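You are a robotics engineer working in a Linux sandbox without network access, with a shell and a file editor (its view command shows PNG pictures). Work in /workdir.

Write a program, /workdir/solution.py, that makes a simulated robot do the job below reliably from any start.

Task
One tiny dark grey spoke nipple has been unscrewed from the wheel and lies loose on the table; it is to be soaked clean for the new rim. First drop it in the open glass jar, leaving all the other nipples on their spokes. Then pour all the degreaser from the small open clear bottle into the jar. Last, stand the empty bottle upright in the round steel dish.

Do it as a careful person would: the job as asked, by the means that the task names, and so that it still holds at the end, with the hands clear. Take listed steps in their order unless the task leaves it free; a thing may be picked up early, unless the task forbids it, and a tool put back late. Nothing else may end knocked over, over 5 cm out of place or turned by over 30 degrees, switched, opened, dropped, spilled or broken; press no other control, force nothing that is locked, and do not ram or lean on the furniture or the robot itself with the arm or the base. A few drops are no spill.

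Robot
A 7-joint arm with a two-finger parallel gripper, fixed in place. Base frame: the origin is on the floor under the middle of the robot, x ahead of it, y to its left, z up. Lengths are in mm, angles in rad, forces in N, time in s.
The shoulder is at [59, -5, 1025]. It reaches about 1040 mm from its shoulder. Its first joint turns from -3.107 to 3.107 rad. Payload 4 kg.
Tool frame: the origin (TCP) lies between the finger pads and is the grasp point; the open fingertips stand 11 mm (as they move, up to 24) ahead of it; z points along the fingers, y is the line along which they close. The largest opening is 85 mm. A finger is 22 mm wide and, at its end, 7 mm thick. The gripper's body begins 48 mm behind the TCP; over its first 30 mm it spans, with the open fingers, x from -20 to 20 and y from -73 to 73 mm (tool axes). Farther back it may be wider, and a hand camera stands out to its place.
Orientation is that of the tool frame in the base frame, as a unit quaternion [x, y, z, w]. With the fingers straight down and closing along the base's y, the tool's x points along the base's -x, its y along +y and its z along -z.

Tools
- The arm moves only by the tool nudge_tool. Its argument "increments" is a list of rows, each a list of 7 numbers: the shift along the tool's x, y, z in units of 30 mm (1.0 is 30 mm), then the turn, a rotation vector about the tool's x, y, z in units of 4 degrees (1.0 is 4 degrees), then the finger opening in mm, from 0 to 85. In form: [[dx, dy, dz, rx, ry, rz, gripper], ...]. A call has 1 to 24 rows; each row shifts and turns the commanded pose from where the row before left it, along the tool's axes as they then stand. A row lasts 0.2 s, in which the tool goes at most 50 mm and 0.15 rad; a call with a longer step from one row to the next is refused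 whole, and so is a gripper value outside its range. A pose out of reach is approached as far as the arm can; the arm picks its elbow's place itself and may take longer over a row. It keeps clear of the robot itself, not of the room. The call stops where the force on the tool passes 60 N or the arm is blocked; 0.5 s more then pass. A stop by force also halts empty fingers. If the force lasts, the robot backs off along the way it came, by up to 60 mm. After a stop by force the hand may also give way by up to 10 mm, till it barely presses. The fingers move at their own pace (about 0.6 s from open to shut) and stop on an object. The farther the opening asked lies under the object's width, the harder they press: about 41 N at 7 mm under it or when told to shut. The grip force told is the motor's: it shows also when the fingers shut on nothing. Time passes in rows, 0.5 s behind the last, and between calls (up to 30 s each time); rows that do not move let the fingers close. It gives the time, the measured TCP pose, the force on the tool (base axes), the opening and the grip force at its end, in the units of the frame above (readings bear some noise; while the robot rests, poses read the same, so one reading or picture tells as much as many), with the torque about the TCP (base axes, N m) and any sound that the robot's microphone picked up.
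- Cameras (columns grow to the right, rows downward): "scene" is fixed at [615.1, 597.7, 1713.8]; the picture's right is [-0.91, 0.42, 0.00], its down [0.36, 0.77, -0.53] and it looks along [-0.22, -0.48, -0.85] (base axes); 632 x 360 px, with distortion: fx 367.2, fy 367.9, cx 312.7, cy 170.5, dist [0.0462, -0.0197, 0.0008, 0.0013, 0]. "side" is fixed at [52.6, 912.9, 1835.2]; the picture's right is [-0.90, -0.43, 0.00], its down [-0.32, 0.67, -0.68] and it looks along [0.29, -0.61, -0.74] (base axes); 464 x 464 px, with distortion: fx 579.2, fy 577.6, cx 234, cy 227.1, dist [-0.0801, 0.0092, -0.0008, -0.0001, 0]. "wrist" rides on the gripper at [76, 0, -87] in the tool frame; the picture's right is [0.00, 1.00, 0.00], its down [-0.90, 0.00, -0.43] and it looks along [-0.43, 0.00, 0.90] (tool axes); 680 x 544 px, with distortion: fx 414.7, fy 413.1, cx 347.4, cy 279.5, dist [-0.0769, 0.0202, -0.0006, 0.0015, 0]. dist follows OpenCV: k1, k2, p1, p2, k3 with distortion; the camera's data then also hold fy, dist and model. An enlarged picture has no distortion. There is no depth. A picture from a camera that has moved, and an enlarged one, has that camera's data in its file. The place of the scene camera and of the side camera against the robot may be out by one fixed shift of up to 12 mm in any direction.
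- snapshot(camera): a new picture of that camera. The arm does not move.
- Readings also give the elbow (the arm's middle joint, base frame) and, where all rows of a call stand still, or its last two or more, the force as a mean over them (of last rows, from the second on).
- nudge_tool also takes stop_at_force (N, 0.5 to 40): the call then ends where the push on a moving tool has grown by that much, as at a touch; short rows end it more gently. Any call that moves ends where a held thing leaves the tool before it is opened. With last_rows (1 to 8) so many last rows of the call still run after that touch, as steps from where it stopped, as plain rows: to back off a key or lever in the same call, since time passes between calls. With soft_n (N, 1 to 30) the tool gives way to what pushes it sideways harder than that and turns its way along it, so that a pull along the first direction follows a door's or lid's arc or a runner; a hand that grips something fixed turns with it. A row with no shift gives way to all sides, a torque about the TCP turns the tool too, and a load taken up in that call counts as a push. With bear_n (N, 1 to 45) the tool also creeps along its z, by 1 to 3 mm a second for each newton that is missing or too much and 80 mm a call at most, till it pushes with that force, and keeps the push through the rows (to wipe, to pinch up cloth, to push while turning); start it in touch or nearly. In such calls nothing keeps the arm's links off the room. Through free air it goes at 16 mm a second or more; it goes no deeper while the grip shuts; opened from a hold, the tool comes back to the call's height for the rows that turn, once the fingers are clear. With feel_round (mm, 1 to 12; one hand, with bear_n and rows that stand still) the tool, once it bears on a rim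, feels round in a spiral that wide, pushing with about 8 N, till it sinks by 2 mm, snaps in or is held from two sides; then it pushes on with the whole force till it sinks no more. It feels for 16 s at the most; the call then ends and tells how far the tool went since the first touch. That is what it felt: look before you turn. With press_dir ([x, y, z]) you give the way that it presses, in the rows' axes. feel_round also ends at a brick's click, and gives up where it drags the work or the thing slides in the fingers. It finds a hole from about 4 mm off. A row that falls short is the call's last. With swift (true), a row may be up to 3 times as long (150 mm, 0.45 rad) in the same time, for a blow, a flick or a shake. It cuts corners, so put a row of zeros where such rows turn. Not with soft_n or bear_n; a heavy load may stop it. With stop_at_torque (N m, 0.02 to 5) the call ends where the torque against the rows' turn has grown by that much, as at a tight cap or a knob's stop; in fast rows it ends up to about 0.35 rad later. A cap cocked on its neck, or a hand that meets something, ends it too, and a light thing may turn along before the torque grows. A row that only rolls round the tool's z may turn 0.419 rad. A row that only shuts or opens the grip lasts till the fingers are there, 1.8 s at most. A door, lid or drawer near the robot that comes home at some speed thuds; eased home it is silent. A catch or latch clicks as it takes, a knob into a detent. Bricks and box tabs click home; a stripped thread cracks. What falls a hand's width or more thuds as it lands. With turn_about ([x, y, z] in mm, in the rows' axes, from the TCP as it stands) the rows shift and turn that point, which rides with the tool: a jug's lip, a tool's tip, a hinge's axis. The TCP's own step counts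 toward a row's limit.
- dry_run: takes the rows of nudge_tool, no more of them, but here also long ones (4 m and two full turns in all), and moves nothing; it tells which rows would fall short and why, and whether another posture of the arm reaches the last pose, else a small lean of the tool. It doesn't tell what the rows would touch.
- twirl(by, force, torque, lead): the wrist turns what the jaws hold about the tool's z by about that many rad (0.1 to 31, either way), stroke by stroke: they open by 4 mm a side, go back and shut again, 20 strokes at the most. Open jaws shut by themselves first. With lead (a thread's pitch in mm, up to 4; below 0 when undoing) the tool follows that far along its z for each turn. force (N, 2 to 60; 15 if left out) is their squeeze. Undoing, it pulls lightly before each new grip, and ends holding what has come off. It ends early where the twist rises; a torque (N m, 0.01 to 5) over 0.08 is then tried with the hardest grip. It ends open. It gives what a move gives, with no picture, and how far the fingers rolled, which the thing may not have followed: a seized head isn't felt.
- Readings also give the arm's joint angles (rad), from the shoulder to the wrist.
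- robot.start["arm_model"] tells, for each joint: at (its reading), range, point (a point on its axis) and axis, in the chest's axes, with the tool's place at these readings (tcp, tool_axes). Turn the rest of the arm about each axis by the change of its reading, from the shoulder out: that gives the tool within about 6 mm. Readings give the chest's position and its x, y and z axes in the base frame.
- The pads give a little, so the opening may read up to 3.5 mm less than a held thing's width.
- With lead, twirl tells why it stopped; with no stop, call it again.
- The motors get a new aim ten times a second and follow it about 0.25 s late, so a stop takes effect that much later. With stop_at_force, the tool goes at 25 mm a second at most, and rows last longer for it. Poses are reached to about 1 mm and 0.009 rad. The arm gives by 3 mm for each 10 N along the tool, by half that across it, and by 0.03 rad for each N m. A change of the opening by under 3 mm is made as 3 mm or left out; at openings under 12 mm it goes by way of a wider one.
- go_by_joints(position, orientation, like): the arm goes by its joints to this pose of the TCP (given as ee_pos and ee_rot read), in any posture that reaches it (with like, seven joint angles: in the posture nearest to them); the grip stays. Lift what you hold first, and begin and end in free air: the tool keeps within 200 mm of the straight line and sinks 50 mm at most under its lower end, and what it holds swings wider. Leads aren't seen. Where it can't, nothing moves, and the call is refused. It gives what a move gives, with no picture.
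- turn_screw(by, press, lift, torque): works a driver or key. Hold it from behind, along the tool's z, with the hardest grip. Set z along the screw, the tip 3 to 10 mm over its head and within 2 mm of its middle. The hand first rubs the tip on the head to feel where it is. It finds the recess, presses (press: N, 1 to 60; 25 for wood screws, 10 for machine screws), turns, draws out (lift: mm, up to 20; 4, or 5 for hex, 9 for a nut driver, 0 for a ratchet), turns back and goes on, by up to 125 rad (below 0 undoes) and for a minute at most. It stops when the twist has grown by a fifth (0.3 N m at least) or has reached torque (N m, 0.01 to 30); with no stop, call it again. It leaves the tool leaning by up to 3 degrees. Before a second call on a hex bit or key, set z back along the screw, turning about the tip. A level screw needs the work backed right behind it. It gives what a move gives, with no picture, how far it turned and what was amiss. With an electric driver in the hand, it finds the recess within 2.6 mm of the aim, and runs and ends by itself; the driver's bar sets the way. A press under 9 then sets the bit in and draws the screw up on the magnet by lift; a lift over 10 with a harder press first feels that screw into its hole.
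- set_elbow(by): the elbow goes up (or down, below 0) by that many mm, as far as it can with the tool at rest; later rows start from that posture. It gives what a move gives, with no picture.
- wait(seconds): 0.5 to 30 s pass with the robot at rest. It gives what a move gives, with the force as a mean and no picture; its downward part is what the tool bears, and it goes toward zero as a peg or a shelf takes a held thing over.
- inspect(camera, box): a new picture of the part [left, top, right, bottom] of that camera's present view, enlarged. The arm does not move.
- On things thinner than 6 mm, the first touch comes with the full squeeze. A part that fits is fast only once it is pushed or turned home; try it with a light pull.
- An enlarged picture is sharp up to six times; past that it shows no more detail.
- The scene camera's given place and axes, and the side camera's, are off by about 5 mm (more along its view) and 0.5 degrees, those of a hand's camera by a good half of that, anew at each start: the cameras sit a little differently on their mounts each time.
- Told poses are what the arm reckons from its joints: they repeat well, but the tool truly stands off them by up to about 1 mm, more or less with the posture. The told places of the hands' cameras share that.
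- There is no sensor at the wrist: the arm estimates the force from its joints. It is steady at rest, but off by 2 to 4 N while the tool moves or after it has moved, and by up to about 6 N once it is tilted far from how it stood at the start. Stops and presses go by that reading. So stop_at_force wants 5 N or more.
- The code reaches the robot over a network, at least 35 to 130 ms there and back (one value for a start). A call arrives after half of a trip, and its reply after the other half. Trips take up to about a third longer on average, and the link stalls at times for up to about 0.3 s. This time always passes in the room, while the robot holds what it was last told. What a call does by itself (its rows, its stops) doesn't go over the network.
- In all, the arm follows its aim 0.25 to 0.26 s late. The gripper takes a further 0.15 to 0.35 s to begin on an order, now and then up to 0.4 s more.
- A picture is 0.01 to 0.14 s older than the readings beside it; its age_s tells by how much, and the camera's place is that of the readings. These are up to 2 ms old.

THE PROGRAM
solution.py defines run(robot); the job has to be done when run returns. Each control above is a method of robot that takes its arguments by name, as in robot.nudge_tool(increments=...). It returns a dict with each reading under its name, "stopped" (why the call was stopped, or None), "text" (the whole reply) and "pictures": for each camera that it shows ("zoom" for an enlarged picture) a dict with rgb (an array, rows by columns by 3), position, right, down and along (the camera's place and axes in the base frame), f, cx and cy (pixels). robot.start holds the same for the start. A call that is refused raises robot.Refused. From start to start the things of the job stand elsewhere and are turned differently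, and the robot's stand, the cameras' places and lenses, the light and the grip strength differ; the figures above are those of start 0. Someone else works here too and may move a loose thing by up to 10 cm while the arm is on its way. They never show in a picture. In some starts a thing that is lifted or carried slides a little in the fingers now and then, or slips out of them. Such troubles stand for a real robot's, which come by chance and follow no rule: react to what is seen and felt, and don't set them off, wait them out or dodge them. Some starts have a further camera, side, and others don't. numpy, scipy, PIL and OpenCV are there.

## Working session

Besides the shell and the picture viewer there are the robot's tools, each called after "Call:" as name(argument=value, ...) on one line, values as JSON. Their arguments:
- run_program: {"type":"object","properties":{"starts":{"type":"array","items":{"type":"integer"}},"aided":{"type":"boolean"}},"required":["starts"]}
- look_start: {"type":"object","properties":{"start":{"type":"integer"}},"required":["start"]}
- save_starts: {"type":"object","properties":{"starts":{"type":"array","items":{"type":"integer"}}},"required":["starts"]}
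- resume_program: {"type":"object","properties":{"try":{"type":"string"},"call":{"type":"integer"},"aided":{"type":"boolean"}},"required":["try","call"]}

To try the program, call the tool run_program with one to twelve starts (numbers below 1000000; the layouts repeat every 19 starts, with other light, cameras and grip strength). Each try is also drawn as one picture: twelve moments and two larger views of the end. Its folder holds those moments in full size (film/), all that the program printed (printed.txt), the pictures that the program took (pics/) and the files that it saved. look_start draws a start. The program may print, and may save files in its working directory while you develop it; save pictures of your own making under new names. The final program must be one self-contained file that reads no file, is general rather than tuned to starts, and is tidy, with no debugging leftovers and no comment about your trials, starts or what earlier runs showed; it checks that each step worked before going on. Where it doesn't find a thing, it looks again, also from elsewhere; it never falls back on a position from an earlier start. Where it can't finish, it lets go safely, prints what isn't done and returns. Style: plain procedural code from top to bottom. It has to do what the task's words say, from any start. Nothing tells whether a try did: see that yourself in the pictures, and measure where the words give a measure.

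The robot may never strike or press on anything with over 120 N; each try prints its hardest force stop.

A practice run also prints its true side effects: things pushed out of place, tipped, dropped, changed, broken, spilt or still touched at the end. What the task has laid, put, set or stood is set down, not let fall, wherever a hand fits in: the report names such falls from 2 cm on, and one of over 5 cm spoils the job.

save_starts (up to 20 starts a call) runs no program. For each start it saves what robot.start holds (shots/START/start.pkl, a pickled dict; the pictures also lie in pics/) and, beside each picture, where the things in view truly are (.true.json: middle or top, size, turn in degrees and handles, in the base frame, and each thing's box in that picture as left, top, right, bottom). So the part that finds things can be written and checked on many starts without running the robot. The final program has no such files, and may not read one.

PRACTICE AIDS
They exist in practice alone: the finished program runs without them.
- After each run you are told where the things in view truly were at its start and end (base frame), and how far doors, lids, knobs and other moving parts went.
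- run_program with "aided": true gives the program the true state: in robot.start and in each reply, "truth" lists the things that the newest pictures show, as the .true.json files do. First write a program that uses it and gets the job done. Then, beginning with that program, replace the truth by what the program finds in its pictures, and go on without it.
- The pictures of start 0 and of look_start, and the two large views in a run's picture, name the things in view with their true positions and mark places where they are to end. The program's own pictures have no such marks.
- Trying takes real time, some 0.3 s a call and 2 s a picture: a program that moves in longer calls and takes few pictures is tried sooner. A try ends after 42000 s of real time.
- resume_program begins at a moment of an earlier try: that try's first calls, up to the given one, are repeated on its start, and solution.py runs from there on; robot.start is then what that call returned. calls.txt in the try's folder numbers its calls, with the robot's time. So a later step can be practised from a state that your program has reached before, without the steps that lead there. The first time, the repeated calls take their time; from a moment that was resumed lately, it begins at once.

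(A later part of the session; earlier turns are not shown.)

View /tmp/m_scene_0.png

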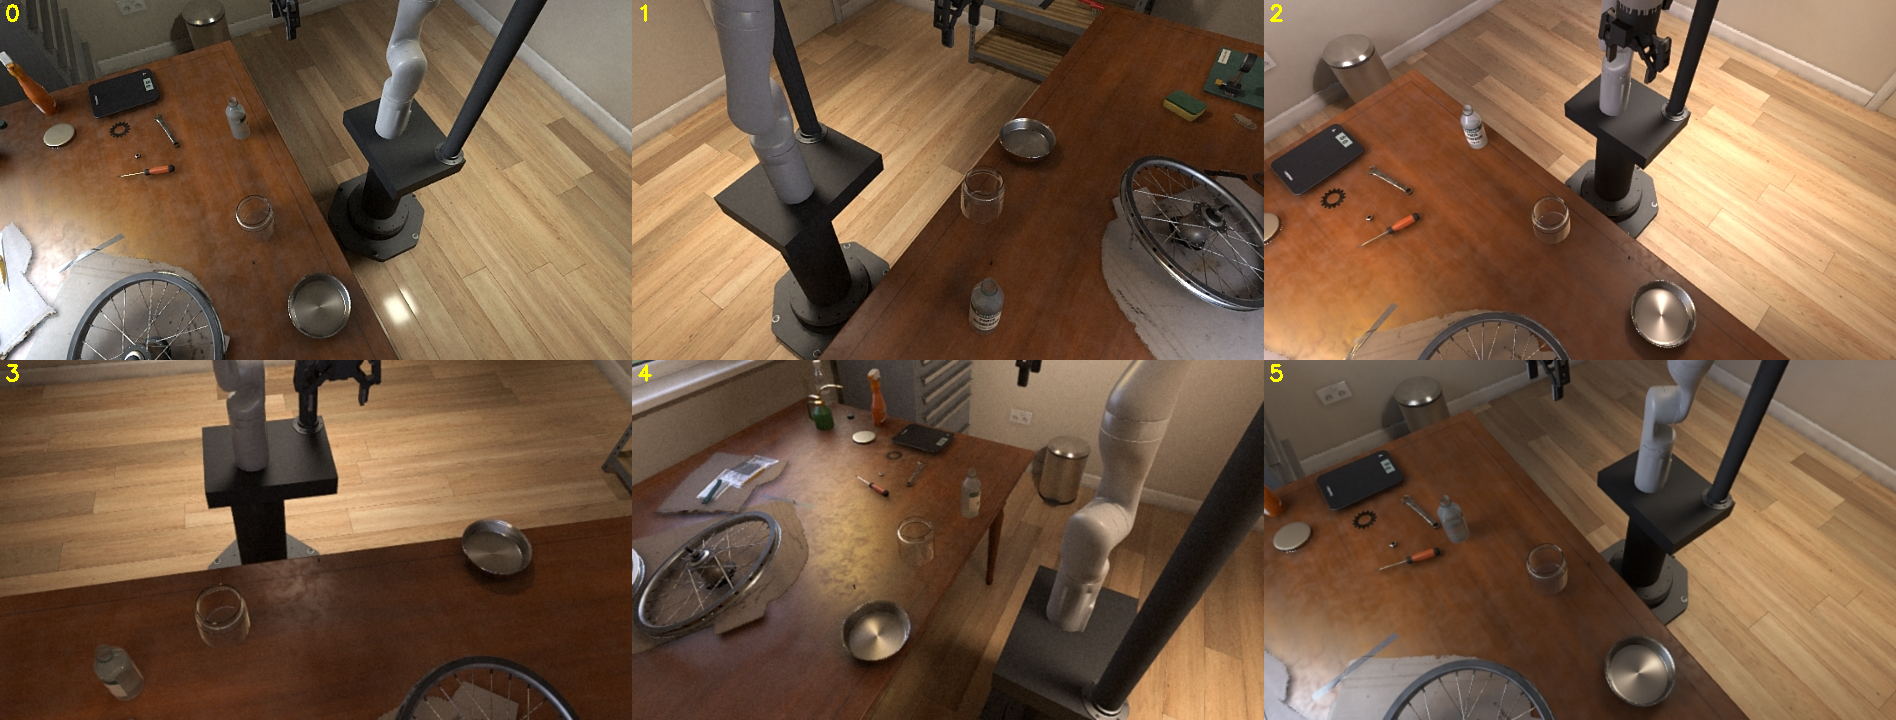

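View /tmp/m_wrist_0.png

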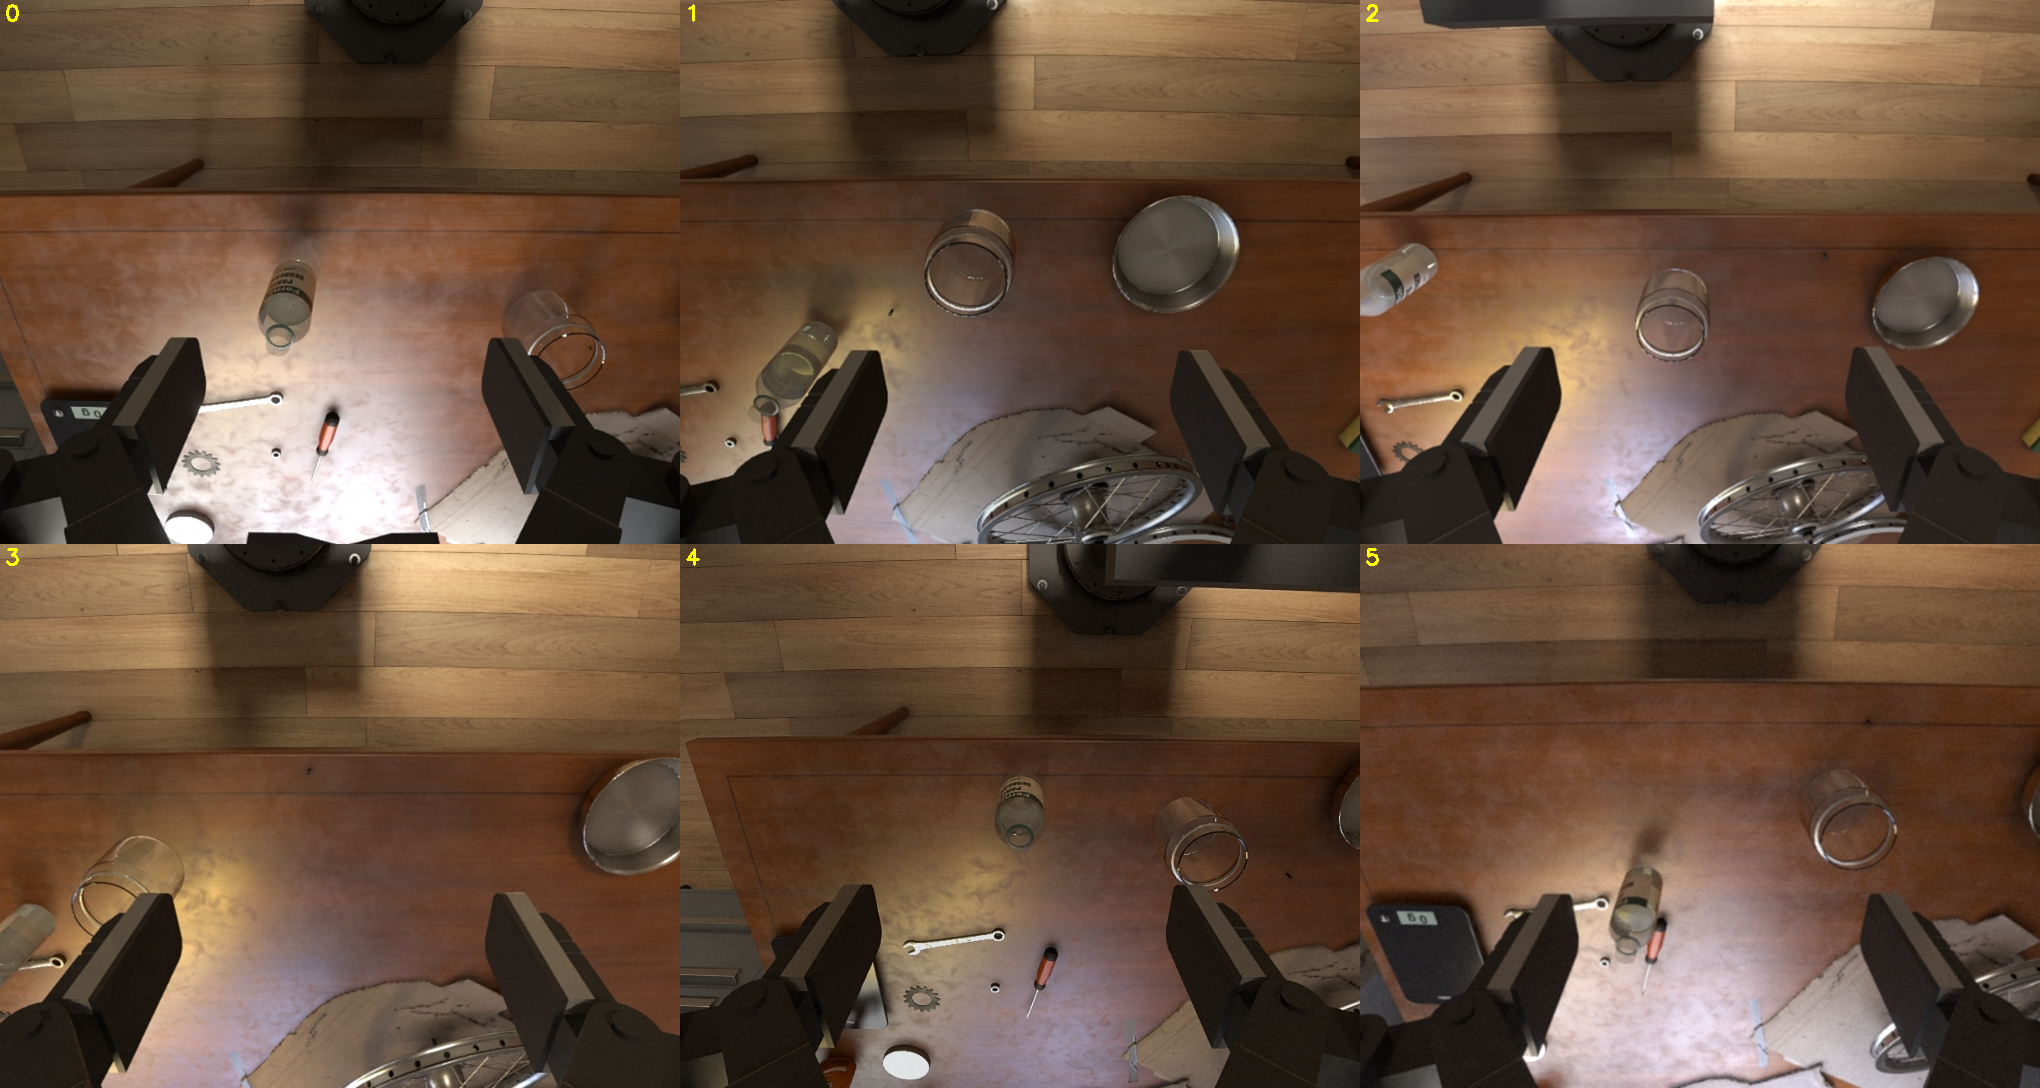

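View /tmp/m_scene_6.png

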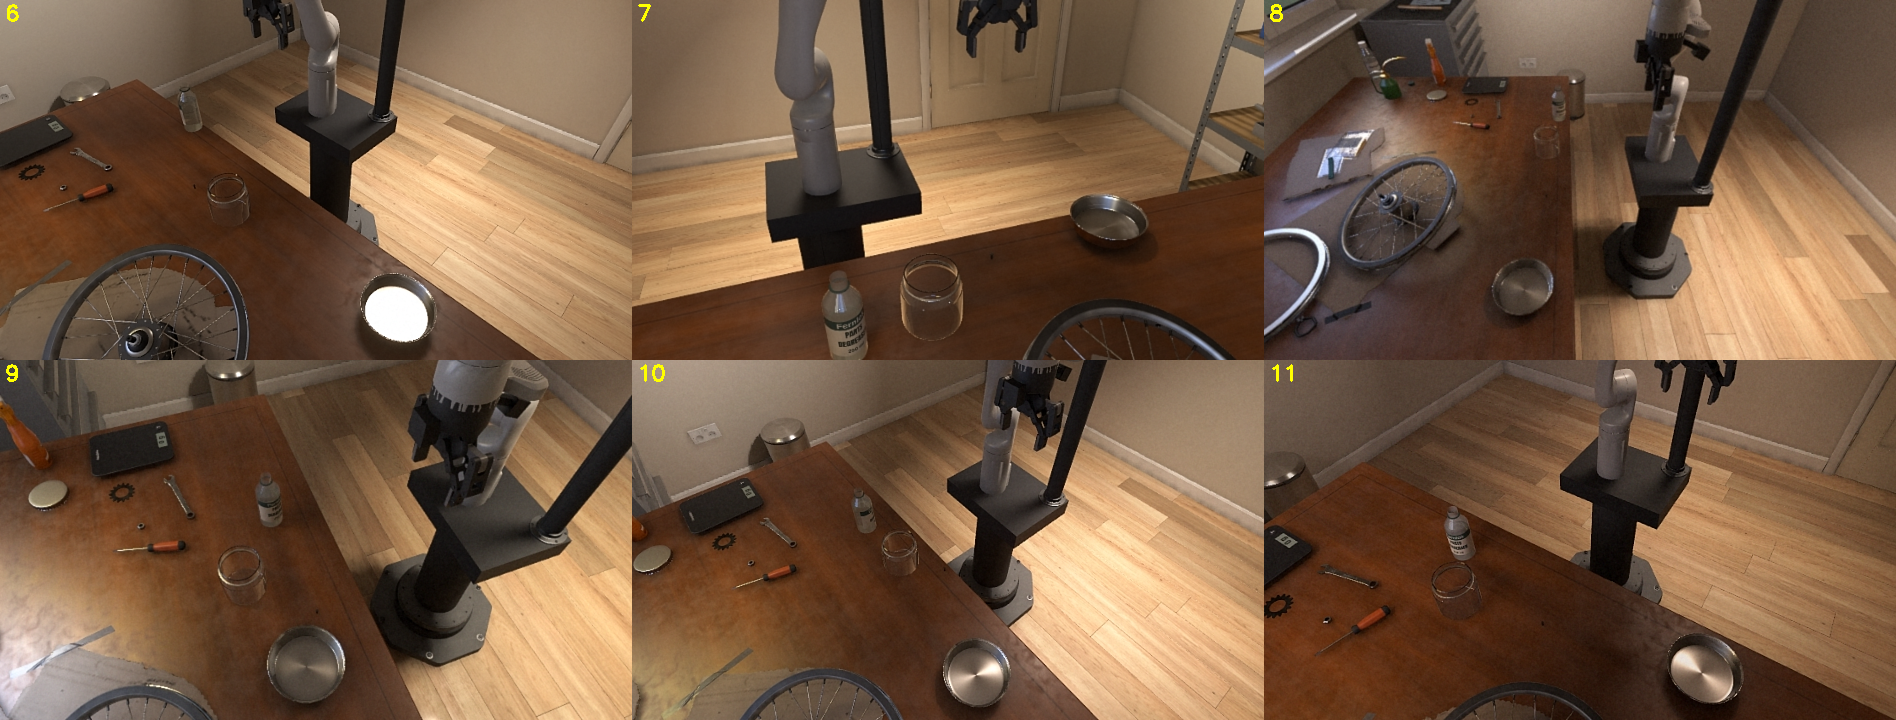

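View /tmp/m_scene_12.png

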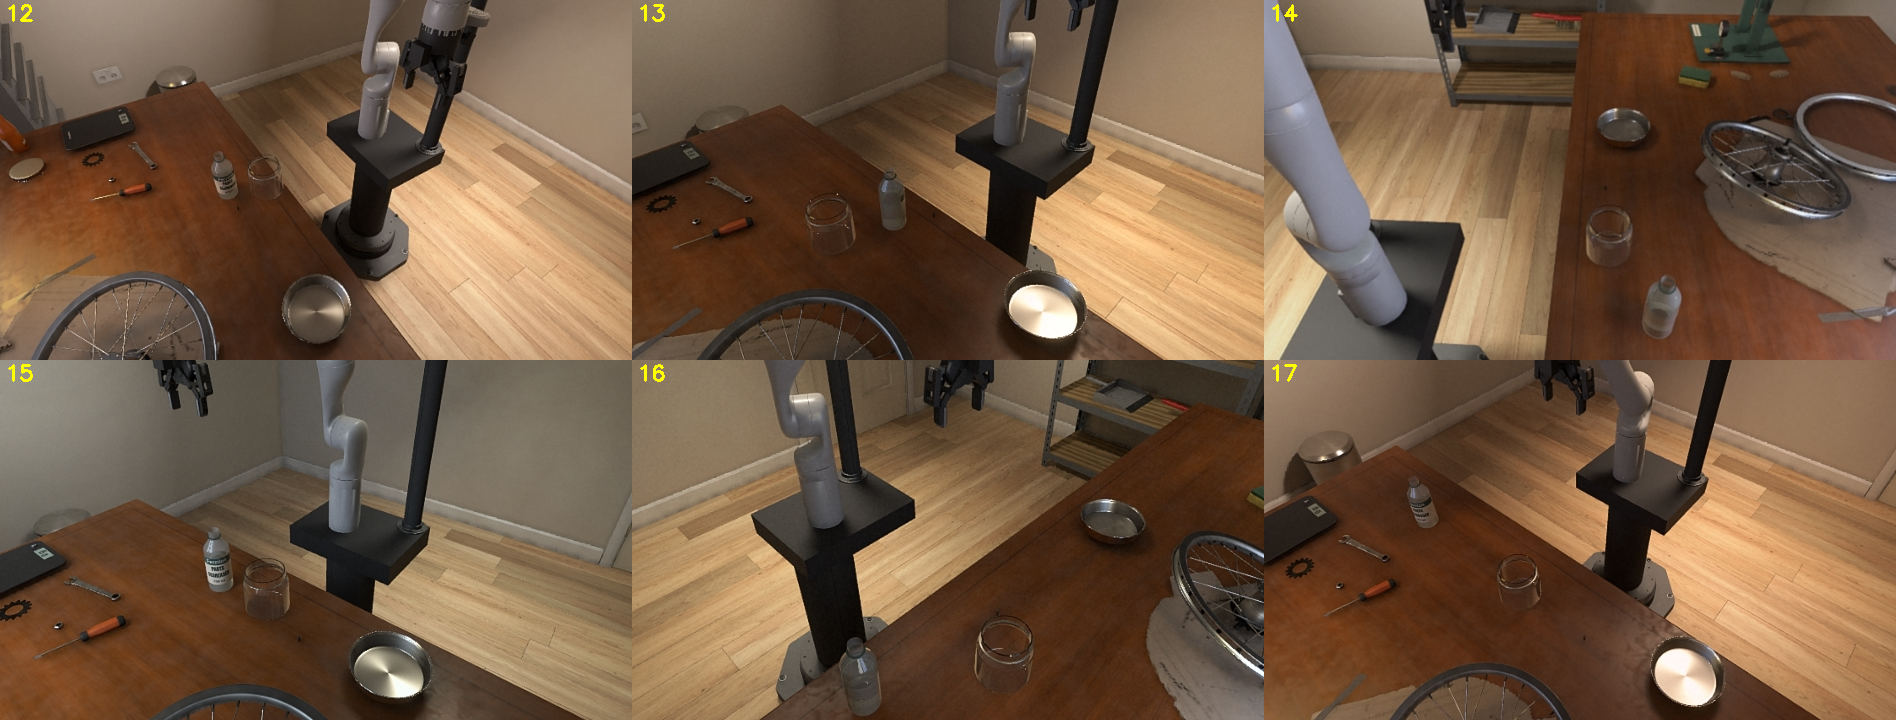

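```bash
mkdir -p /workdir/dev; cd /workdir; cat > dev/base.py <<'E'
import numpy as np, cv2, pickle
from scipy.spatial.transform import Rotation as Rot
CAM_AT = np.array([76., 0., -87.])
def pose(r):
    return np.array(r['ee_pos'], float), Rot.from_quat(r['ee_rot']).as_matrix()
def hand(heading, pitch):
    """z points at `heading` (deg, plan), `pitch` deg below level; x (camera side) is up."""
    h, p = np.radians([heading, pitch])
    f = np.array([np.cos(h), np.sin(h), 0]); u = np.array([0, 0, 1.])
    z = f*np.cos(p) - u*np.sin(p); x = f*np.sin(p) + u*np.cos(p)
    return np.column_stack([x, np.cross(z, x), z])
def rows_to(p0, R0, p1, R1, grip, step=35, turn=0.12):
    rv = Rot.from_matrix(R0.T @ R1).as_rotvec()
    n = max(1, int(np.ceil(max(np.linalg.norm(p1-p0)/step, np.linalg.norm(rv)/turn))))
    rows = []
    for i in range(n):
        R = R0 @ Rot.from_rotvec(rv*i/n).as_matrix()
        rows.append([*(R.T @ (p1-p0)/n/30), *(np.degrees(rv)/n/4), grip])
    return [[float(v) for v in r] for r in rows]
class A: pass
def goto(robot, S, p, R, grip=85, **kw):
    p = np.array(p, float)
    rows = rows_to(*pose(S.r), p, R, grip)
    for i in range(0, len(rows), 24):
        S.r = robot.nudge_tool(increments=rows[i:i+24], **kw)
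    p1, R1 = pose(S.r)
    print('goto', p.round(1), 'err', (p1-p).round(1), np.degrees(Rot.from_matrix(R1@R.T).as_rotvec()).round(2), S.r['stopped'], S.r['time_s'], S.r['joint angles'], list(S.r['pictures']))
    return S.r
def cam_pose(eye, target, heading):
    """tool pose that puts the camera at eye and looks at target; tool x towards heading"""
    a = np.array(target, float)-eye; a /= np.linalg.norm(a)
    h = np.radians(heading); up = np.array([np.cos(h), np.sin(h), 0.3])
    d = -(up - a*(up@a)); d /= np.linalg.norm(d)
    r = np.cross(d, a)
    C = np.column_stack([r, d, a])
    T = np.array([[0, 1, 0], [-0.9021, 0, -0.4315], [-0.4315, 0, 0.9021]]).T
    R = C @ T.T
    R = Rot.from_matrix(R).as_matrix()
    return np.array(eye)-R@CAM_AT, R
E
cat dev/base.py > solution.py; cat >> solution.py <<'E'
def run(robot):
    S = A(); S.r = robot.start
    print(robot.start['truth'])
    T = {}
    def upd(r):
        tr = r.get('truth')
        print('truth', tr)
    jar = np.array([484, 206, 750.]); bot = np.array([625, -29, 750.]); dish = np.array([484, 446, 750.]); nip = np.array([579, 85, 750.])
    r = goto(robot, S, *cam_pose(np.array([500, 120, 1350.]), [520, 120, 750], 180))
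    print(r['text']); upd(r)
    r = robot.snapshot(camera='wrist'); print(r['text']); upd(r)
    for o, h in ((jar, 300), (dish, 300), (nip, 300), (bot, 350)):
        goto(robot, S, *cam_pose(o+[0, 0, h], o, 180))
        r = robot.snapshot(camera='wrist'); upd(r)
    r = robot.inspect(camera='wrist', box=[260, 200, 430, 336]); print(r['text'], {k: v for k, v in r['pictures']['zoom'].items() if k != 'rgb'}, r['pictures']['zoom']['rgb'].shape)
    r = robot.inspect(camera='scene', box=[320, 260, 400, 345]); print(r['text'], {k: v for k, v in r['pictures']['zoom'].items() if k != 'rgb'}, r['pictures']['zoom']['rgb'].shape)
    r = robot.inspect(camera='scene', box=[310, 155, 390, 235])
    r = robot.inspect(camera='scene', box=[355, 100, 435, 180])
    r = robot.snapshot(camera='side')
    r = robot.snapshot(camera='scene')
    print(robot.dry_run(increments=[[0, 0, 30, 0, 0, 0, 85]]))
E
```

```text
(no output)
```

Call:
run_program(starts=[1], aided=true)

```text
start 1: the program ran to its end; ended at 11 s after 17 calls; force stops 0; side effects: none; picture: runs/002_start1/film.png
truly, at the start (base frame, mm): spoke nipple middle [579.0, 85.0, 757.0], turned -9.0 degrees; glass jar middle [484.0, 206.0, 801.0], turned 78.0 degrees; bottle of degreaser middle [625.0, -29.0, 829.0], turned 34.0 degrees; nipple dish top [484.0, 446.0, 764.0], turned -140.0 degrees; steel parts dish middle [484.0, 446.0, 771.0], turned -140.0 degrees
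truly, at the end (base frame, mm): spoke nipple middle [579.0, 85.0, 757.0], turned -9.0 degrees; glass jar middle [484.0, 206.0, 801.0], turned 78.0 degrees; bottle of degreaser middle [625.0, -29.0, 829.0], turned 34.0 degrees; nipple dish top [484.0, 446.0, 764.0], turned -140.0 degrees; flat screwdriver middle [831.0, -158.0, 760.0], turned -14.0 degrees; spoke 6 anticlockwise of the valve hole middle [855.0, 309.0, 867.0], turned to -0.0 degrees (shut 0.0, open 25.0); spoke 7 anticlockwise of the valve hole middle [864.0, 292.0, 842.0], turned to 0.0 degrees (shut 0.0, open 25.0); spoke 8 anticlockwise of the valve hole middle [868.0, 299.0, 868.0], turned to 0.0 degrees (shut 0.0, open 25.0); spoke 9 anticlockwise of the valve hole middle [878.0, 284.0, 836.0], turned to 0.0 degrees (shut 0.0, open 25.0); spoke 5 anticlockwise of the valve hole middle [824.0, 342.0, 842.0], turned to 0.0 degrees (shut 0.0, open 25.0); spoke 3 anticlockwise of the valve hole middle [821.0, 358.0, 842.0], turned to -0.0 degrees (shut 0.0, open 25.0); spoke 4 anticlockwise of the valve hole middle [828.0, 367.0, 867.0], turned to -0.0 degrees (shut 0.0, open 25.0); spoke 10 anticlockwise of the valve hole middle [928.0, 283.0, 850.0], turned to 0.0 degrees (shut 0.0, open 25.0); spoke 2 anticlockwise of the valve hole middle [827.0, 383.0, 862.0], turned to -0.0 degrees (shut 0.0, open 25.0); spoke 12 anticlockwise of the valve hole middle [944.0, 286.0, 848.0], turned to 0.0 degrees (shut 0.0, open 25.0); spoke 11 anticlockwise of the valve hole middle [940.0, 283.0, 821.0], turned to 0.0 degrees (shut 0.0, open 25.0)
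truly, parts that move: spoke 5 anticlockwise of the valve hole turns from 0 (shut) to 25 (open) degrees: 0 at the start, 0 to 0 on the way, 0 at the end; spoke 3 anticlockwise of the valve hole turns from 0 (shut) to 25 (open) degrees: -0 at the start, -0 to -0 on the way, -0 at the end; spoke 4 anticlockwise of the valve hole turns from 0 (shut) to 25 (open) degrees: -0 at the start, -0 to -0 on the way, -0 at the end; spoke 6 anticlockwise of the valve hole turns from 0 (shut) to 25 (open) degrees: -0 at the start, -0 to -0 on the way, -0 at the end; spoke 2 anticlockwise of the valve hole turns from 0 (shut) to 25 (open) degrees: -0 at the start, -0 to -0 on the way, -0 at the end; spoke 8 anticlockwise of the valve hole turns from 0 (shut) to 25 (open) degrees: 0 at the start, 0 to 0 on the way, 0 at the end; spoke 7 anticlockwise of the valve hole turns from 0 (shut) to 25 (open) degrees: 0 at the start, 0 to 0 on the way, 0 at the end; spoke 9 anticlockwise of the valve hole turns from 0 (shut) to 25 (open) degrees: 0 at the start, 0 to 0 on the way, 0 at the end
.0, 908.0]}, {'name': 'nipple dish', 'top': [484.0, 446.0, 764.0], 'size': [94.0, 94.0], 'yaw': -140.0}, {'name': 'flat screwdriver', 'centre': [831.0, -158.0, 760.0], 'size': [166.0, 21.0, 24.0], 'yaw': -14.0, 'tilt': 30, 'foot_top_z': [745.0, 776.0]}, {'name': 'spoke 6 anticlockwise of the valve hole', 'centre': [855.0, 309.0, 867.0], 'moves': 'turns', 'axis': [0.28, 0.18, 0.94], 'pivot': [920.0, 343.0, 859.0], 'now': -0.0, 'shut_open': [0.0, 25.0]}, {'name': 'spoke 7 anticlockwise of the valve hole', 'centre': [864.0, 292.0, 842.0], 'moves': 'turns', 'axis': [0.28, 0.18, 0.94], 'pivot': [911.0, 333.0, 804.0], 'now': 0.0, 'shut_open': [0.0, 25.0]}, {'name': 'spoke 8 anticlockwise of the valve hole', 'centre':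 [868.0, 299.0, 868.0], 'moves': 'turns', 'axis': [0.28, 0.18, 0.94], 'pivot': [888.0, 369.0, 864.0], 'now': 0.0, 'shut_open': [0.0, 25.0]}, {'name': 'spoke 9 anticlockwise of the valve hole', 'centre': [878.0, 284.0, 836.0], 'moves': 'turns', 'axis': [0.28, 0.18, 0.94], 'pivot': [875.0, 352.0, 812.0], 'now': 0.0, 'shut_open': [0.0, 25.0]}, {'name': 'spoke 5 anticlockwise of the valve hole', 'centre': [824.0, 342.0, 842.0], 'moves': 'turns', 'axis': [0.28, 0.18, 0.94], 'pivot': [874.0, 380.0, 807.0], 'now': 0.0, 'shut_open': [0.0, 25.0]}, {'name': 'spoke 3 anticlockwise of the valve hole', 'centre': [821.0, 358.0, 842.0], 'moves': 'turns', 'axis': [0.28, 0.18, 0.94], 'pivot': [884.0, 340.0, 811.0], 'now': -0.0, 'shut_open': [0.0, 25.0]}, {'name': 'spoke 4 anticlockwise of the valve hole', 'centre': [828.0, 367.0, 867.0], 'moves': 'turns', 'axis': [0.28, 0.18, 0.94], 'pivot': [894.0, 396.0, 857.0], 'now': -0.0, 'shut_open': [0.0, 25.0]}, {'name': 'spoke 10 anticlockwise of the valve hole', 'centre': [928.0, 283.0, 850.0], 'moves': 'turns', 'axis': [0.28, 0.18, 0.94], 'pivot': [944.0, 354.0, 850.0], 'now': 0.0, 'shut_open': [0.0, 25.0]}, {'name': 'spoke 2 anticlockwise of the valve hole', 'centre': [827.0, 383.0, 862.0], 'moves': 'turns', 'axis': [0.28, 0.18, 0.94], 'pivot': [895.0, 356.0, 864.0], 'now': -0.0, 'shut_open': [0.0, 25.0]}, {'name': 'spoke 12 anticlockwise of the valve hole', 'centre': [944.0, 286.0, 848.0], 'moves': 'turns', 'axis': [0.28, 0.18, 0.94], 'pivot': [906.0, 346.0, 863.0], 'now': 0.0, 'shut_open': [0.0, 25.0]}, {'name': 'spoke 11 anticlockwise of the valve hole', 'centre': [940.0, 283.0, 821.0], 'moves': 'turns', 'axis': [0.28, 0.18, 0.94], 'pivot': [932.0, 350.0, 795.0], 'now': 0.0, 'shut_open': [0.0, 25.0]}], 'pictures': {}}
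```

```bash
cd /workdir/runs/002_start1; ls . pics; cat calls.txt | cut -c1-200; grep -v '^truth' printed.txt | cut -c1-420 | tail -n +2
```

```text
.:
calls.txt
film
film.png
pics
printed.txt
solution.py

pics:
000_scene.json
000_scene.png
000_side.json
000_side.png
000_wrist.json
000_wrist.png
002_wrist.json
002_wrist.png
004_wrist.json
004_wrist.png
007_wrist.json
007_wrist.png
009_wrist.json
009_wrist.png
011_wrist.json
011_wrist.png
012_zoom.json
012_zoom.png
013_zoom.json
013_zoom.png
014_zoom.json
014_zoom.png
015_zoom.json
015_zoom.png
016_side.json
016_side.png
017_scene.json
017_scene.png
1 1.9 s nudge_tool
2 2.0 s snapshot
3 4.2 s nudge_tool
4 4.2 s snapshot
5 6.2 s nudge_tool
6 6.2 s snapshot
7 8.8 s nudge_tool
8 8.8 s snapshot
9 10.2 s nudge_tool
10 10.2 s snapshot
11 10.3 s inspect
12 10.3 s inspect
13 10.4 s inspect
14 10.4 s inspect
15 10.5 s snapshot
16 10.5 s snapshot
17 10.6 s dry_run
goto [ 534.7  120.  1239.8] err [-86.9  79.9 -45.8] [  0.16 -13.21   0.2 ] None 1.9 [0.3, 0.476, -0.267, 0.789, 0.03, 2.047, 2.609] []
time_s: 1.9
ee_pos: [447.8, 199.9, 1194.0]
ee_rot: [-0.002, 0.996, 0.001, -0.091]
ft_force: [-2.1, 0.9, -2.1]
moment: [-0.24, -0.41, 0.09]
width: 85.3
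gripper_force: 0.0
joint angles: [0.3, 0.476, -0.267, 0.789, 0.03, 2.047, 2.609]
elbow: [245.1, 51.0, 1399.0]
out of reach, approached as far as the arm can: row 4 (row 4: joint 6 at its end (1 is at the shoulder); short by 26.0 mm and 0.052 rad)
joints allow a turn about the tool's z of: [5.76, -0.524]
chest position: [-0.1, -0.1, 1024.8]
chest axes: [[1.0, 0.0, 0.0], [0.0, 1.0, 0.0], [0.0, 0.0, 1.0]]
taken
goto [515.  206.  938.7] err [-1.6  0.2  0.2] [-0.03  0.09 -0.11] None 4.2 [0.23, 0.88, -0.258, 0.963, 0.012, 1.726, 2.702] []
goto [515.  446.  938.7] err [ -0.4 -57.7  -0.6] [-0.03  0.09 -0.11] None 6.2 [0.557, 1.22, -0.274, 0.216, -0.03, 2.066, 2.433] []
goto [610.   85.  938.7] err [-0.7 -0.2 -1. ] [ 0.31  0.09 -0.19] None 8.8 [0.056, 1.11, -0.311, 0.475, 0.176, 2.012, 2.922] []
goto [656.  -29.  988.7] err [-36.3  85.6 -37.4] [ 0.45 -1.08 -0.1 ] None 10.2 [0.08, 1.107, 0.019, 0.4, -0.059, 2.061, 3.056] []
3.97 times; it has an f, cx and cy of its own {'position': array([ 586.5,   55.4, 1060.6]), 'right': array([0.0025, 1.    , 0.0061]), 'down': array([ 0.9999, -0.0026,  0.0178]), 'along': array([ 0.0178,  0.0061, -0.9998]), 'f': 1646.4, 'cx': 349.9, 'cy': 318.7, 'age_s': 0.019} (545, 680, 3)
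4.27 times; it has an f, cx and cy of its own {'position': array([ 728.3, -330.2, 1571.8]), 'right': array([0.8399, 0.5428, 0.    ]), 'down': array([ 0.4108, -0.6358, -0.6534]), 'along': array([-0.3547,  0.5488, -0.757 ]), 'f': 1746.1, 'cx': 115.4, 'cy': -379.5, 'age_s': 0.075} (357, 632, 3)
{'stopped': None, 'text': 'would fall short: row 1 (row 1: joint 2 at its end (1 is at the shoulder); short by 56.0 mm and 0.0 rad; no clear posture reaches the last pose from here)', 'would fall short': 'row 1 (row 1: joint 2 at its end (1 is at the shoulder); short by 56.0 mm and 0.0 rad; no clear posture reaches the last pose from here)', 'truth': [{'name': 'spoke nipple', 'centre': [579.0, 85.0, 757.0], 'size': [
```

```bash
cd /workdir; cat > dev/mont.py <<'E'
import sys, cv2, numpy as np
def mont(files, out, cols=3, scale=1.0):
    ims=[cv2.imread(f) if isinstance(f,str) else f for f in files]
    if scale!=1: ims=[cv2.resize(i,None,fx=scale,fy=scale,interpolation=cv2.INTER_AREA if scale<1 else cv2.INTER_CUBIC) for i in ims]
    H=max(i.shape[0] for i in ims);W=max(i.shape[1] for i in ims)
    rows=(len(ims)+cols-1)//cols
    M=np.zeros((H*rows,W*cols,3),np.uint8)
    for j,im in enumerate(ims):
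        im=im.copy()
        if isinstance(files[j],str): cv2.putText(im,files[j].split('/')[-1][:-4],(5,15),0,0.5,(0,255,255),1)
        M[(j//cols)*H:(j//cols)*H+im.shape[0],(j%cols)*W:(j%cols)*W+im.shape[1]]=im
    cv2.imwrite(out,M)
if __name__=='__main__':
    mont(sys.argv[4:],sys.argv[1],int(sys.argv[2]),float(sys.argv[3]))
E
cd runs/002_start1/pics; python3 ../../../dev/mont.py /tmp/a.png 3 1 002_wrist.png 004_wrist.png 007_wrist.png 009_wrist.png 012_zoom.png 013_zoom.png 014_zoom.png 015_zoom.png 016_side.png
```

```text
(no output)
```

View /tmp/a.png

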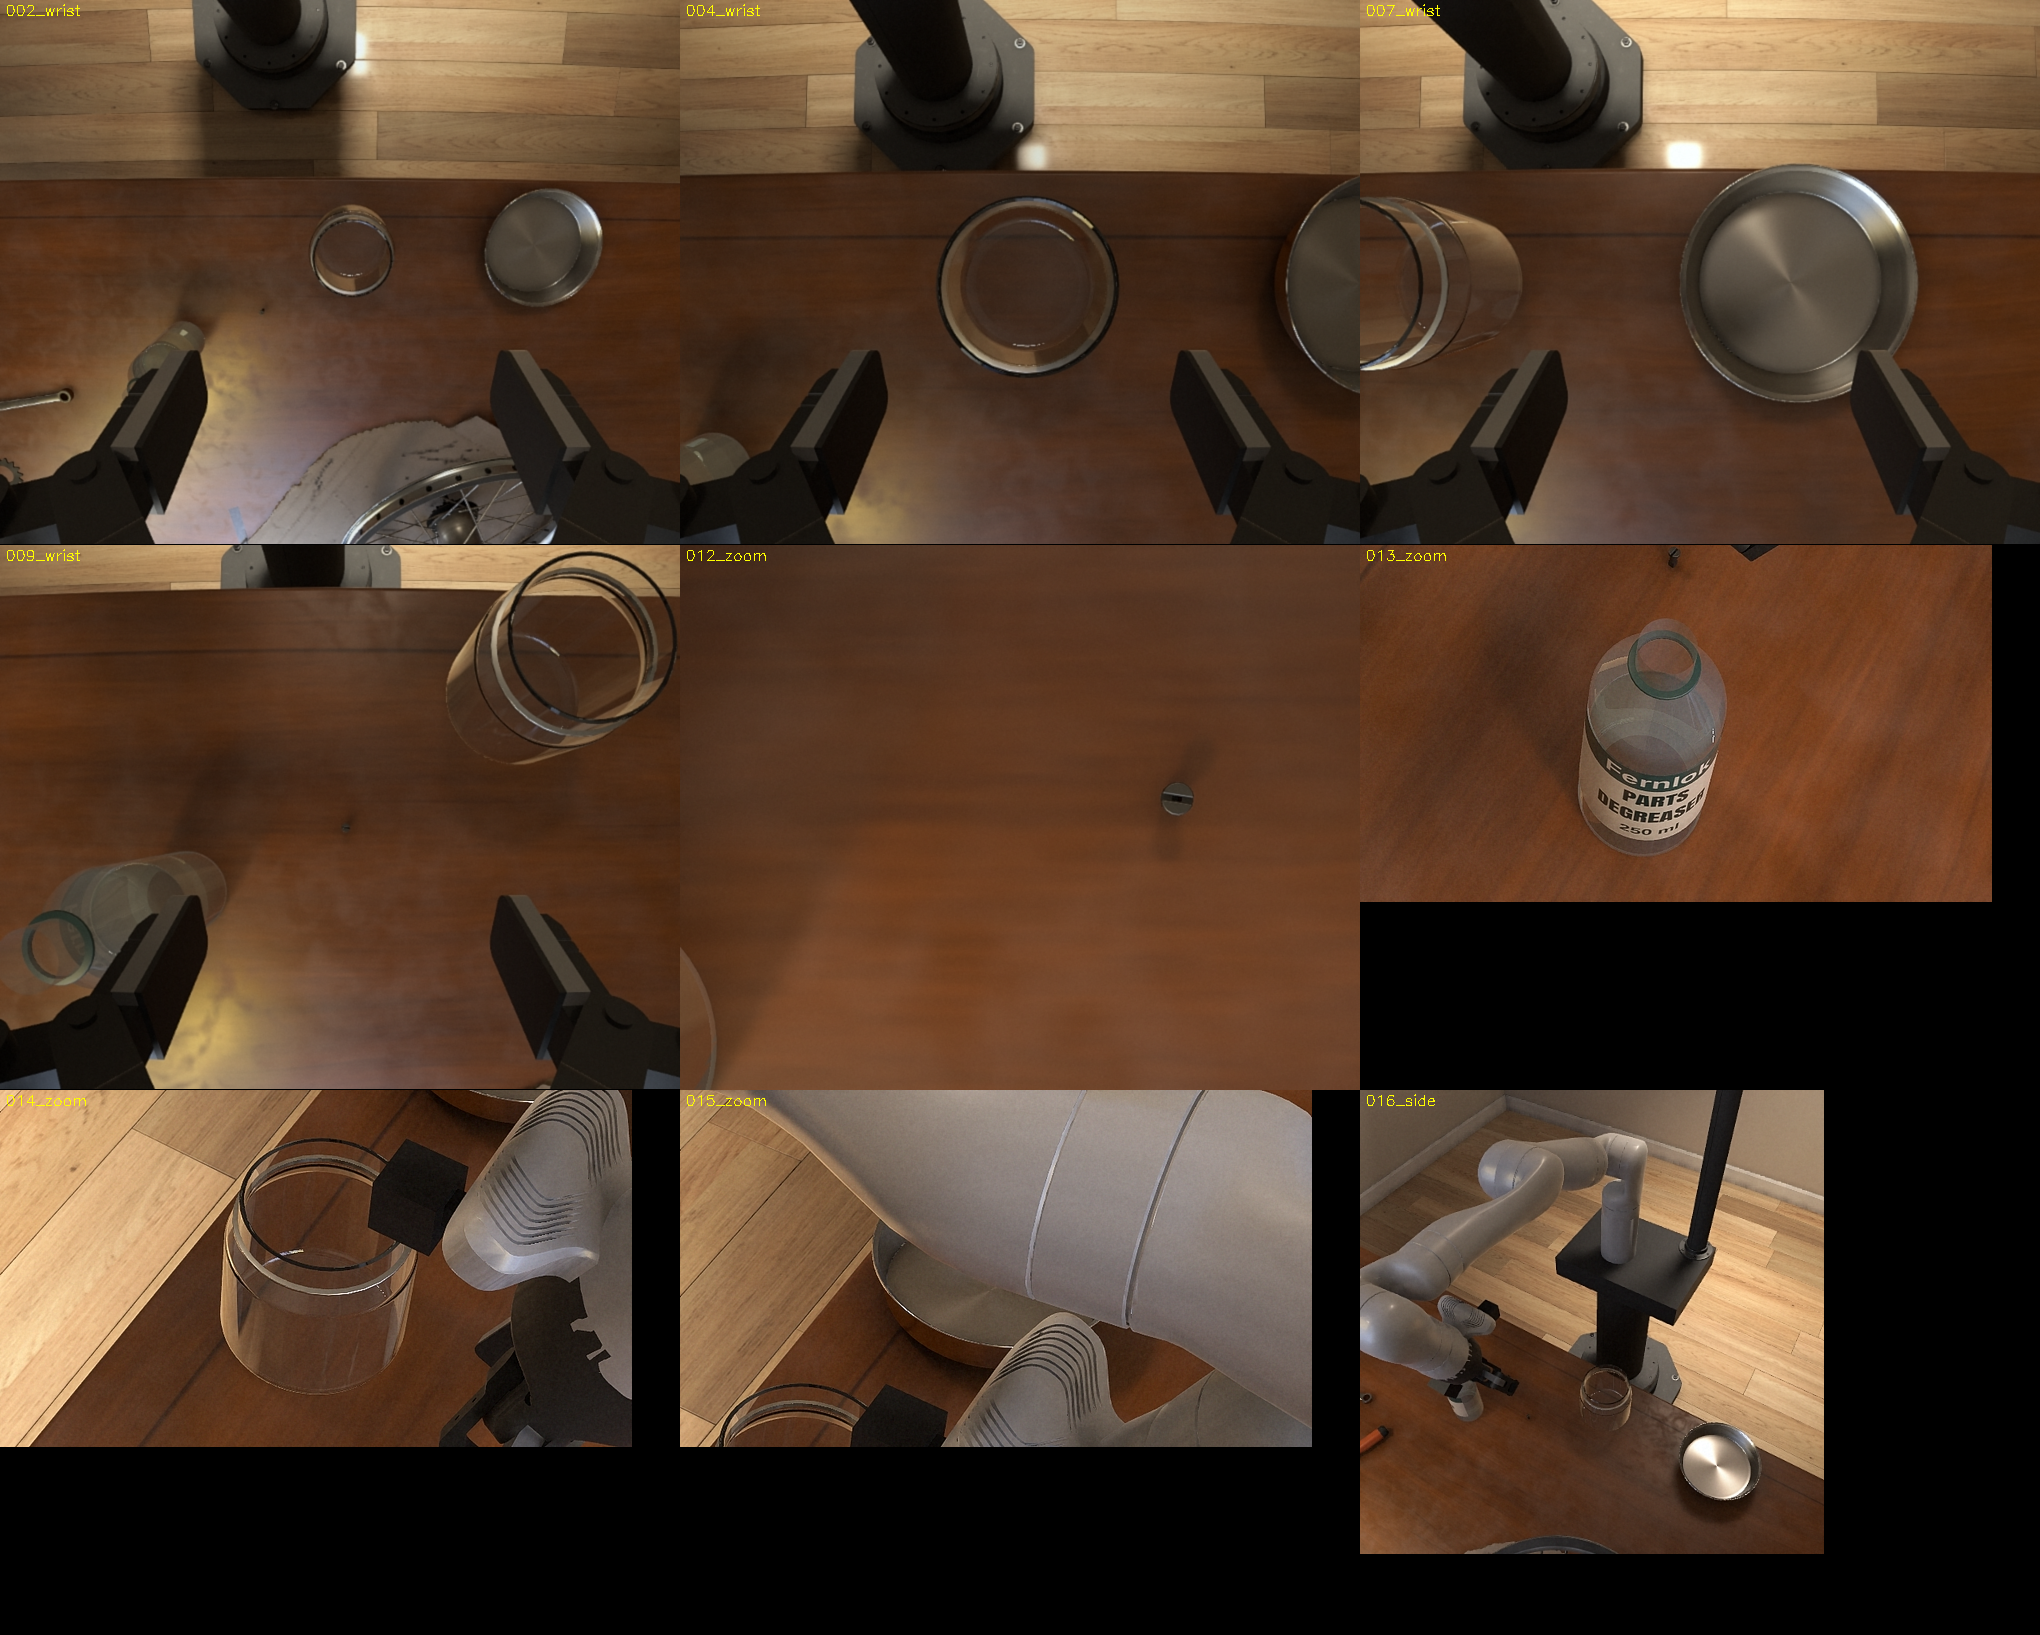

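```bash
cd /workdir
cat dev/base.py > solution.py; cat >> solution.py <<'E'
def proj(pic, P):
    d = np.array(P, float)-pic['position']
    return np.array([pic['cx']+pic['f']*(d@pic['right'])/(d@pic['along']), pic['cy']+pic['f']*(d@pic['down'])/(d@pic['along'])])
def zoom(robot, P, size):
    pic = robot.snapshot(camera='wrist')['pictures']['wrist']
    c = proj(pic, P); h = size/2*pic['f']/np.linalg.norm(np.array(P)-pic['position'])
    box = [int(max(0, c[0]-h*1.25)), int(max(0, c[1]-h)), int(min(680, c[0]+h*1.25)), int(min(544, c[1]+h))]
    robot.inspect(camera='wrist', box=box)
def run(robot):
    S = A(); S.r = robot.start
    jar = np.array([484, 206, 750.]); bot = np.array([625, -29, 750.]); dish = np.array([484, 446, 750.]); nip = np.array([579, 85, 750.])
    p, R = pose(S.r)
    sgn = -np.sign(S.r['joint angles'][6])
    goto(robot, S, p, hand(180+sgn*90, 90))
    goto(robot, S, p, hand(0, 90))
    for y in (500, 250, 0, -250):
        goto(robot, S, *cam_pose(np.array([460, y, 1200.]), [500, y, 750], 0))
        robot.snapshot(camera='wrist')
    for o, h in ((dish, 300), (jar, 330), (bot, 360)):
        goto(robot, S, *cam_pose(o+[0, 0, h], o, 0))
        zoom(robot, o+[0, 0, 100], 140 if o is not bot else 80)
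    R = hand(70, 22)
    f = np.array([np.cos(np.radians(70)), np.sin(np.radians(70)), 0])
    goto(robot, S, bot-f*150+[0, 0, 220], R)
    goto(robot, S, bot-f*150+[0, 0, 80], R)
    zoom(robot, bot+[0, 0, 80], 190)
    goto(robot, S, bot-f*60+[0, 0, 80], R)
    robot.snapshot(camera='wrist')
    goto(robot, S, bot-f*4+[0, 0, 80], R)
    robot.snapshot(camera='wrist')
    robot.snapshot(camera='scene'); pic = robot.snapshot(camera='side')['pictures']['side']
    c = proj(pic, bot+[0, -50, 100])
    robot.inspect(camera='side', box=[max(0, int(c[0]-90)), int(c[1]-90), int(c[0]+90), int(c[1]+90)])
    for i in range(3):
        r = robot.nudge_tool(increments=[[0, 0, 0, 0, 0, 0, 85]]); print(r['ee_pos'], r['ee_rot'], r['time_s'], r['ft_force'])
    goto(robot, S, bot-f*100+[0, 0, 80], R)
    goto(robot, S, bot-f*100+[0, 0, 250], R)
    R = hand(90, 22)
    goto(robot, S, jar+[0, -170, 250], R)
    goto(robot, S, jar+[0, -170, 60], R)
    zoom(robot, jar+[0, 0, 50], 170)
    goto(robot, S, jar+[0, -170, 250], R)
    for w in (60, 40, 20, 12, 0):
        r = robot.nudge_tool(increments=[[0, 0, 0, 0, 0, 0, w]]*3); print(w, r['width'], r['gripper_force'], r['time_s'])
        robot.snapshot(camera='wrist')
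E
```

```text
(no output)
```

Call:
run_program(starts=[1], aided=true)

```text
start 1: the program ran to its end; ended at 58 s after 50 calls; force stops 0; side effects: none; picture: runs/003_start1/film.png
truly, at the start (base frame, mm): spoke nipple middle [579.0, 85.0, 757.0], turned -9.0 degrees; glass jar middle [484.0, 206.0, 801.0], turned 78.0 degrees; bottle of degreaser middle [625.0, -29.0, 829.0], turned 34.0 degrees; nipple dish top [484.0, 446.0, 764.0], turned -140.0 degrees; steel parts dish middle [484.0, 446.0, 771.0], turned -140.0 degrees
truly, at the end (base frame, mm): glass jar middle [484.0, 206.0, 801.0], turned 78.0 degrees; bottle of degreaser middle [625.0, -29.0, 829.0], turned 34.0 degrees; nipple dish top [484.0, 446.0, 764.0], turned -140.0 degrees; spoke nipple middle [794.0, 276.0, 878.0], turned 32.0 degrees; spoke nipple middle [774.0, 306.0, 878.0], turned 32.0 degrees; flat screwdriver middle [831.0, -158.0, 760.0], turned -14.0 degrees
truly, parts that move: spoke 2 anticlockwise of the valve hole turns from 0 (shut) to 25 (open) degrees: -0 at the start, -0 to -0 on the way, -0 at the end; spoke 4 anticlockwise of the valve hole turns from 0 (shut) to 25 (open) degrees: -0 at the start, -0 to -0 on the way, -0 at the end; spoke 3 anticlockwise of the valve hole turns from 0 (shut) to 25 (open) degrees: -0 at the start, -0 to -0 on the way, -0 at the end; spoke 5 anticlockwise of the valve hole turns from 0 (shut) to 25 (open) degrees: 0 at the start, 0 to 0 on the way, 0 at the end; spoke 1 anticlockwise of the valve hole turns from 0 (shut) to 25 (open) degrees: -0 at the start, -0 to -0 on the way, -0 at the end; spoke 27 anticlockwise of the valve hole turns from 0 (shut) to 25 (open) degrees: -0 at the start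, -0 to -0 on the way, -0 at the end; spoke 28 anticlockwise of the valve hole turns from 0 (shut) to 25 (open) degrees: -0 at the start, -0 to -0 on the way, -0 at the end; spoke 26 anticlockwise of the valve hole turns from 0 (shut) to 25 (open) degrees: -0 at the start, -0 to -0 on the way, -0 at the end
4] err [-0.7  0.4 -0.1] [0.11 0.11 0.11] None 6.7 [0.977, 0.241, 0.375, 1.241, -0.091, 1.674, -0.618] []
goto [ 439.   500.  1086.4] err [ 1.  -0.8 -0.4] [-0.11  0.26 -0.03] None 9.6 [1.354, 0.602, 0.415, 1.063, 0.236, 1.248, -1.082] []
goto [ 439.   250.  1086.4] err [-0.5  1.2  0.4] [-0.22  0.15 -0.06] None 12.5 [1.276, 0.077, 0.469, 1.792, 0.429, 0.946, -1.009] []
goto [ 439.     0.  1086.4] err [ 0.  -1.  -1.5] [ 0.44 -0.21  0.12] None 14.8 [1.159, -0.38, 0.81, 2.068, 0.565, 0.874, -0.579] []
goto [ 439.  -250.  1086.4] err [0.  0.9 0.8] [-0.2  -0.21  0.3 ] None 16.9 [1.208, -0.763, 1.227, 1.815, 0.74, 1.084, -0.056] []
goto [453.  446.  938.7] err [ 3.7 -1.1 -0.4] [ 0.02  0.27 -0.58] None 22.5 [1.428, 0.679, 0.679, 1.473, -0.075, 0.833, -0.892] []
goto [453.  206.  968.7] err [1.  1.3 1.2] [-0.05 -0.2   0.22] None 25.3 [1.347, 0.232, 0.82, 2.044, 0.127, 0.559, -0.665] []
goto [594.  -29.  998.7] err [-0.2 -0.9 -0.3] [ 0.03  0.16 -0.11] None 27.5 [0.391, 0.332, 0.621, 1.778, -0.417, 0.684, 0.431] []
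goto [ 573.7 -170.   970. ] err [0.2 0.2 0.6] [-0.31 -0.34 -0.11] None 30.9 [-0.946, 0.984, -0.274, 1.204, -0.82, 1.581, 2.22] []
goto [ 573.7 -170.   830. ] err [-0.4 -0.5  0.5] [-0.03 -0.02 -0.07] None 33.2 [-0.944, 1.222, -0.265, 1.194, -0.778, 1.452, 2.391] []
goto [604.5 -85.4 830. ] err [-0.7 -0.3 -1.3] [0.51 0.2  0.35] None 35.2 [-0.834, 1.187, -0.304, 1.339, -0.86, 1.292, 2.416] []
goto [623.6 -32.8 830. ] err [-0.6  0.3  0.3] [-0.01  0.07 -0.2 ] None 36.2 [-0.77, 1.162, -0.347, 1.422, -0.918, 1.168, 2.431] []
[622.8, -32.6, 830.4] [0.68, 0.475, 0.458, -0.321] 37.1 [-1.8, -0.4, -1.1]
[622.8, -32.6, 830.4] [0.68, 0.475, 0.458, -0.321] 37.9 [-1.9, -0.3, -1.1]
[622.8, -32.7, 830.4] [0.68, 0.475, 0.458, -0.321] 38.6 [-1.9, -0.2, -1.0]
goto [ 590.8 -123.   830. ] err [0.6 1.1 0.9] [-0.13 -0.05  0.31] None 40.5 [-0.878, 1.19, -0.278, 1.29, -0.829, 1.356, 2.414] []
goto [ 590.8 -123.  1000. ] err [ 0.6 -0.2 -0.4] [-0.19 -0.02  0.12] None 42.8 [-0.892, 0.908, -0.305, 1.278, -0.857, 1.515, 2.171] []
goto [ 484.   36. 1000.] err [ 0.5  0.8 -0.3] [-0.08  0.18 -0.56] None 44.5 [-0.782, 0.754, -0.393, 1.663, -0.775, 1.449, 2.354] []
goto [484.  36. 810.] err [0.3 0.5 0.7] [ 0.28 -0.18 -0.02] None 47.0 [-0.75, 1.141, -0.34, 1.649, -0.721, 1.21, 2.63] []
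goto [ 484.   36. 1000.] err [ 0.6  0.4 -0.7] [-0.19 -0.11  0.31] None 49.6 [-0.78, 0.761, -0.4, 1.649, -0.763, 1.457, 2.353] []
60 60.1 0.1 51.2
40 40.0 0.1 52.9
20 20.0 0.1 54.5
12 12.0 0.1 55.9
0 0.0 30.9 57.5
```

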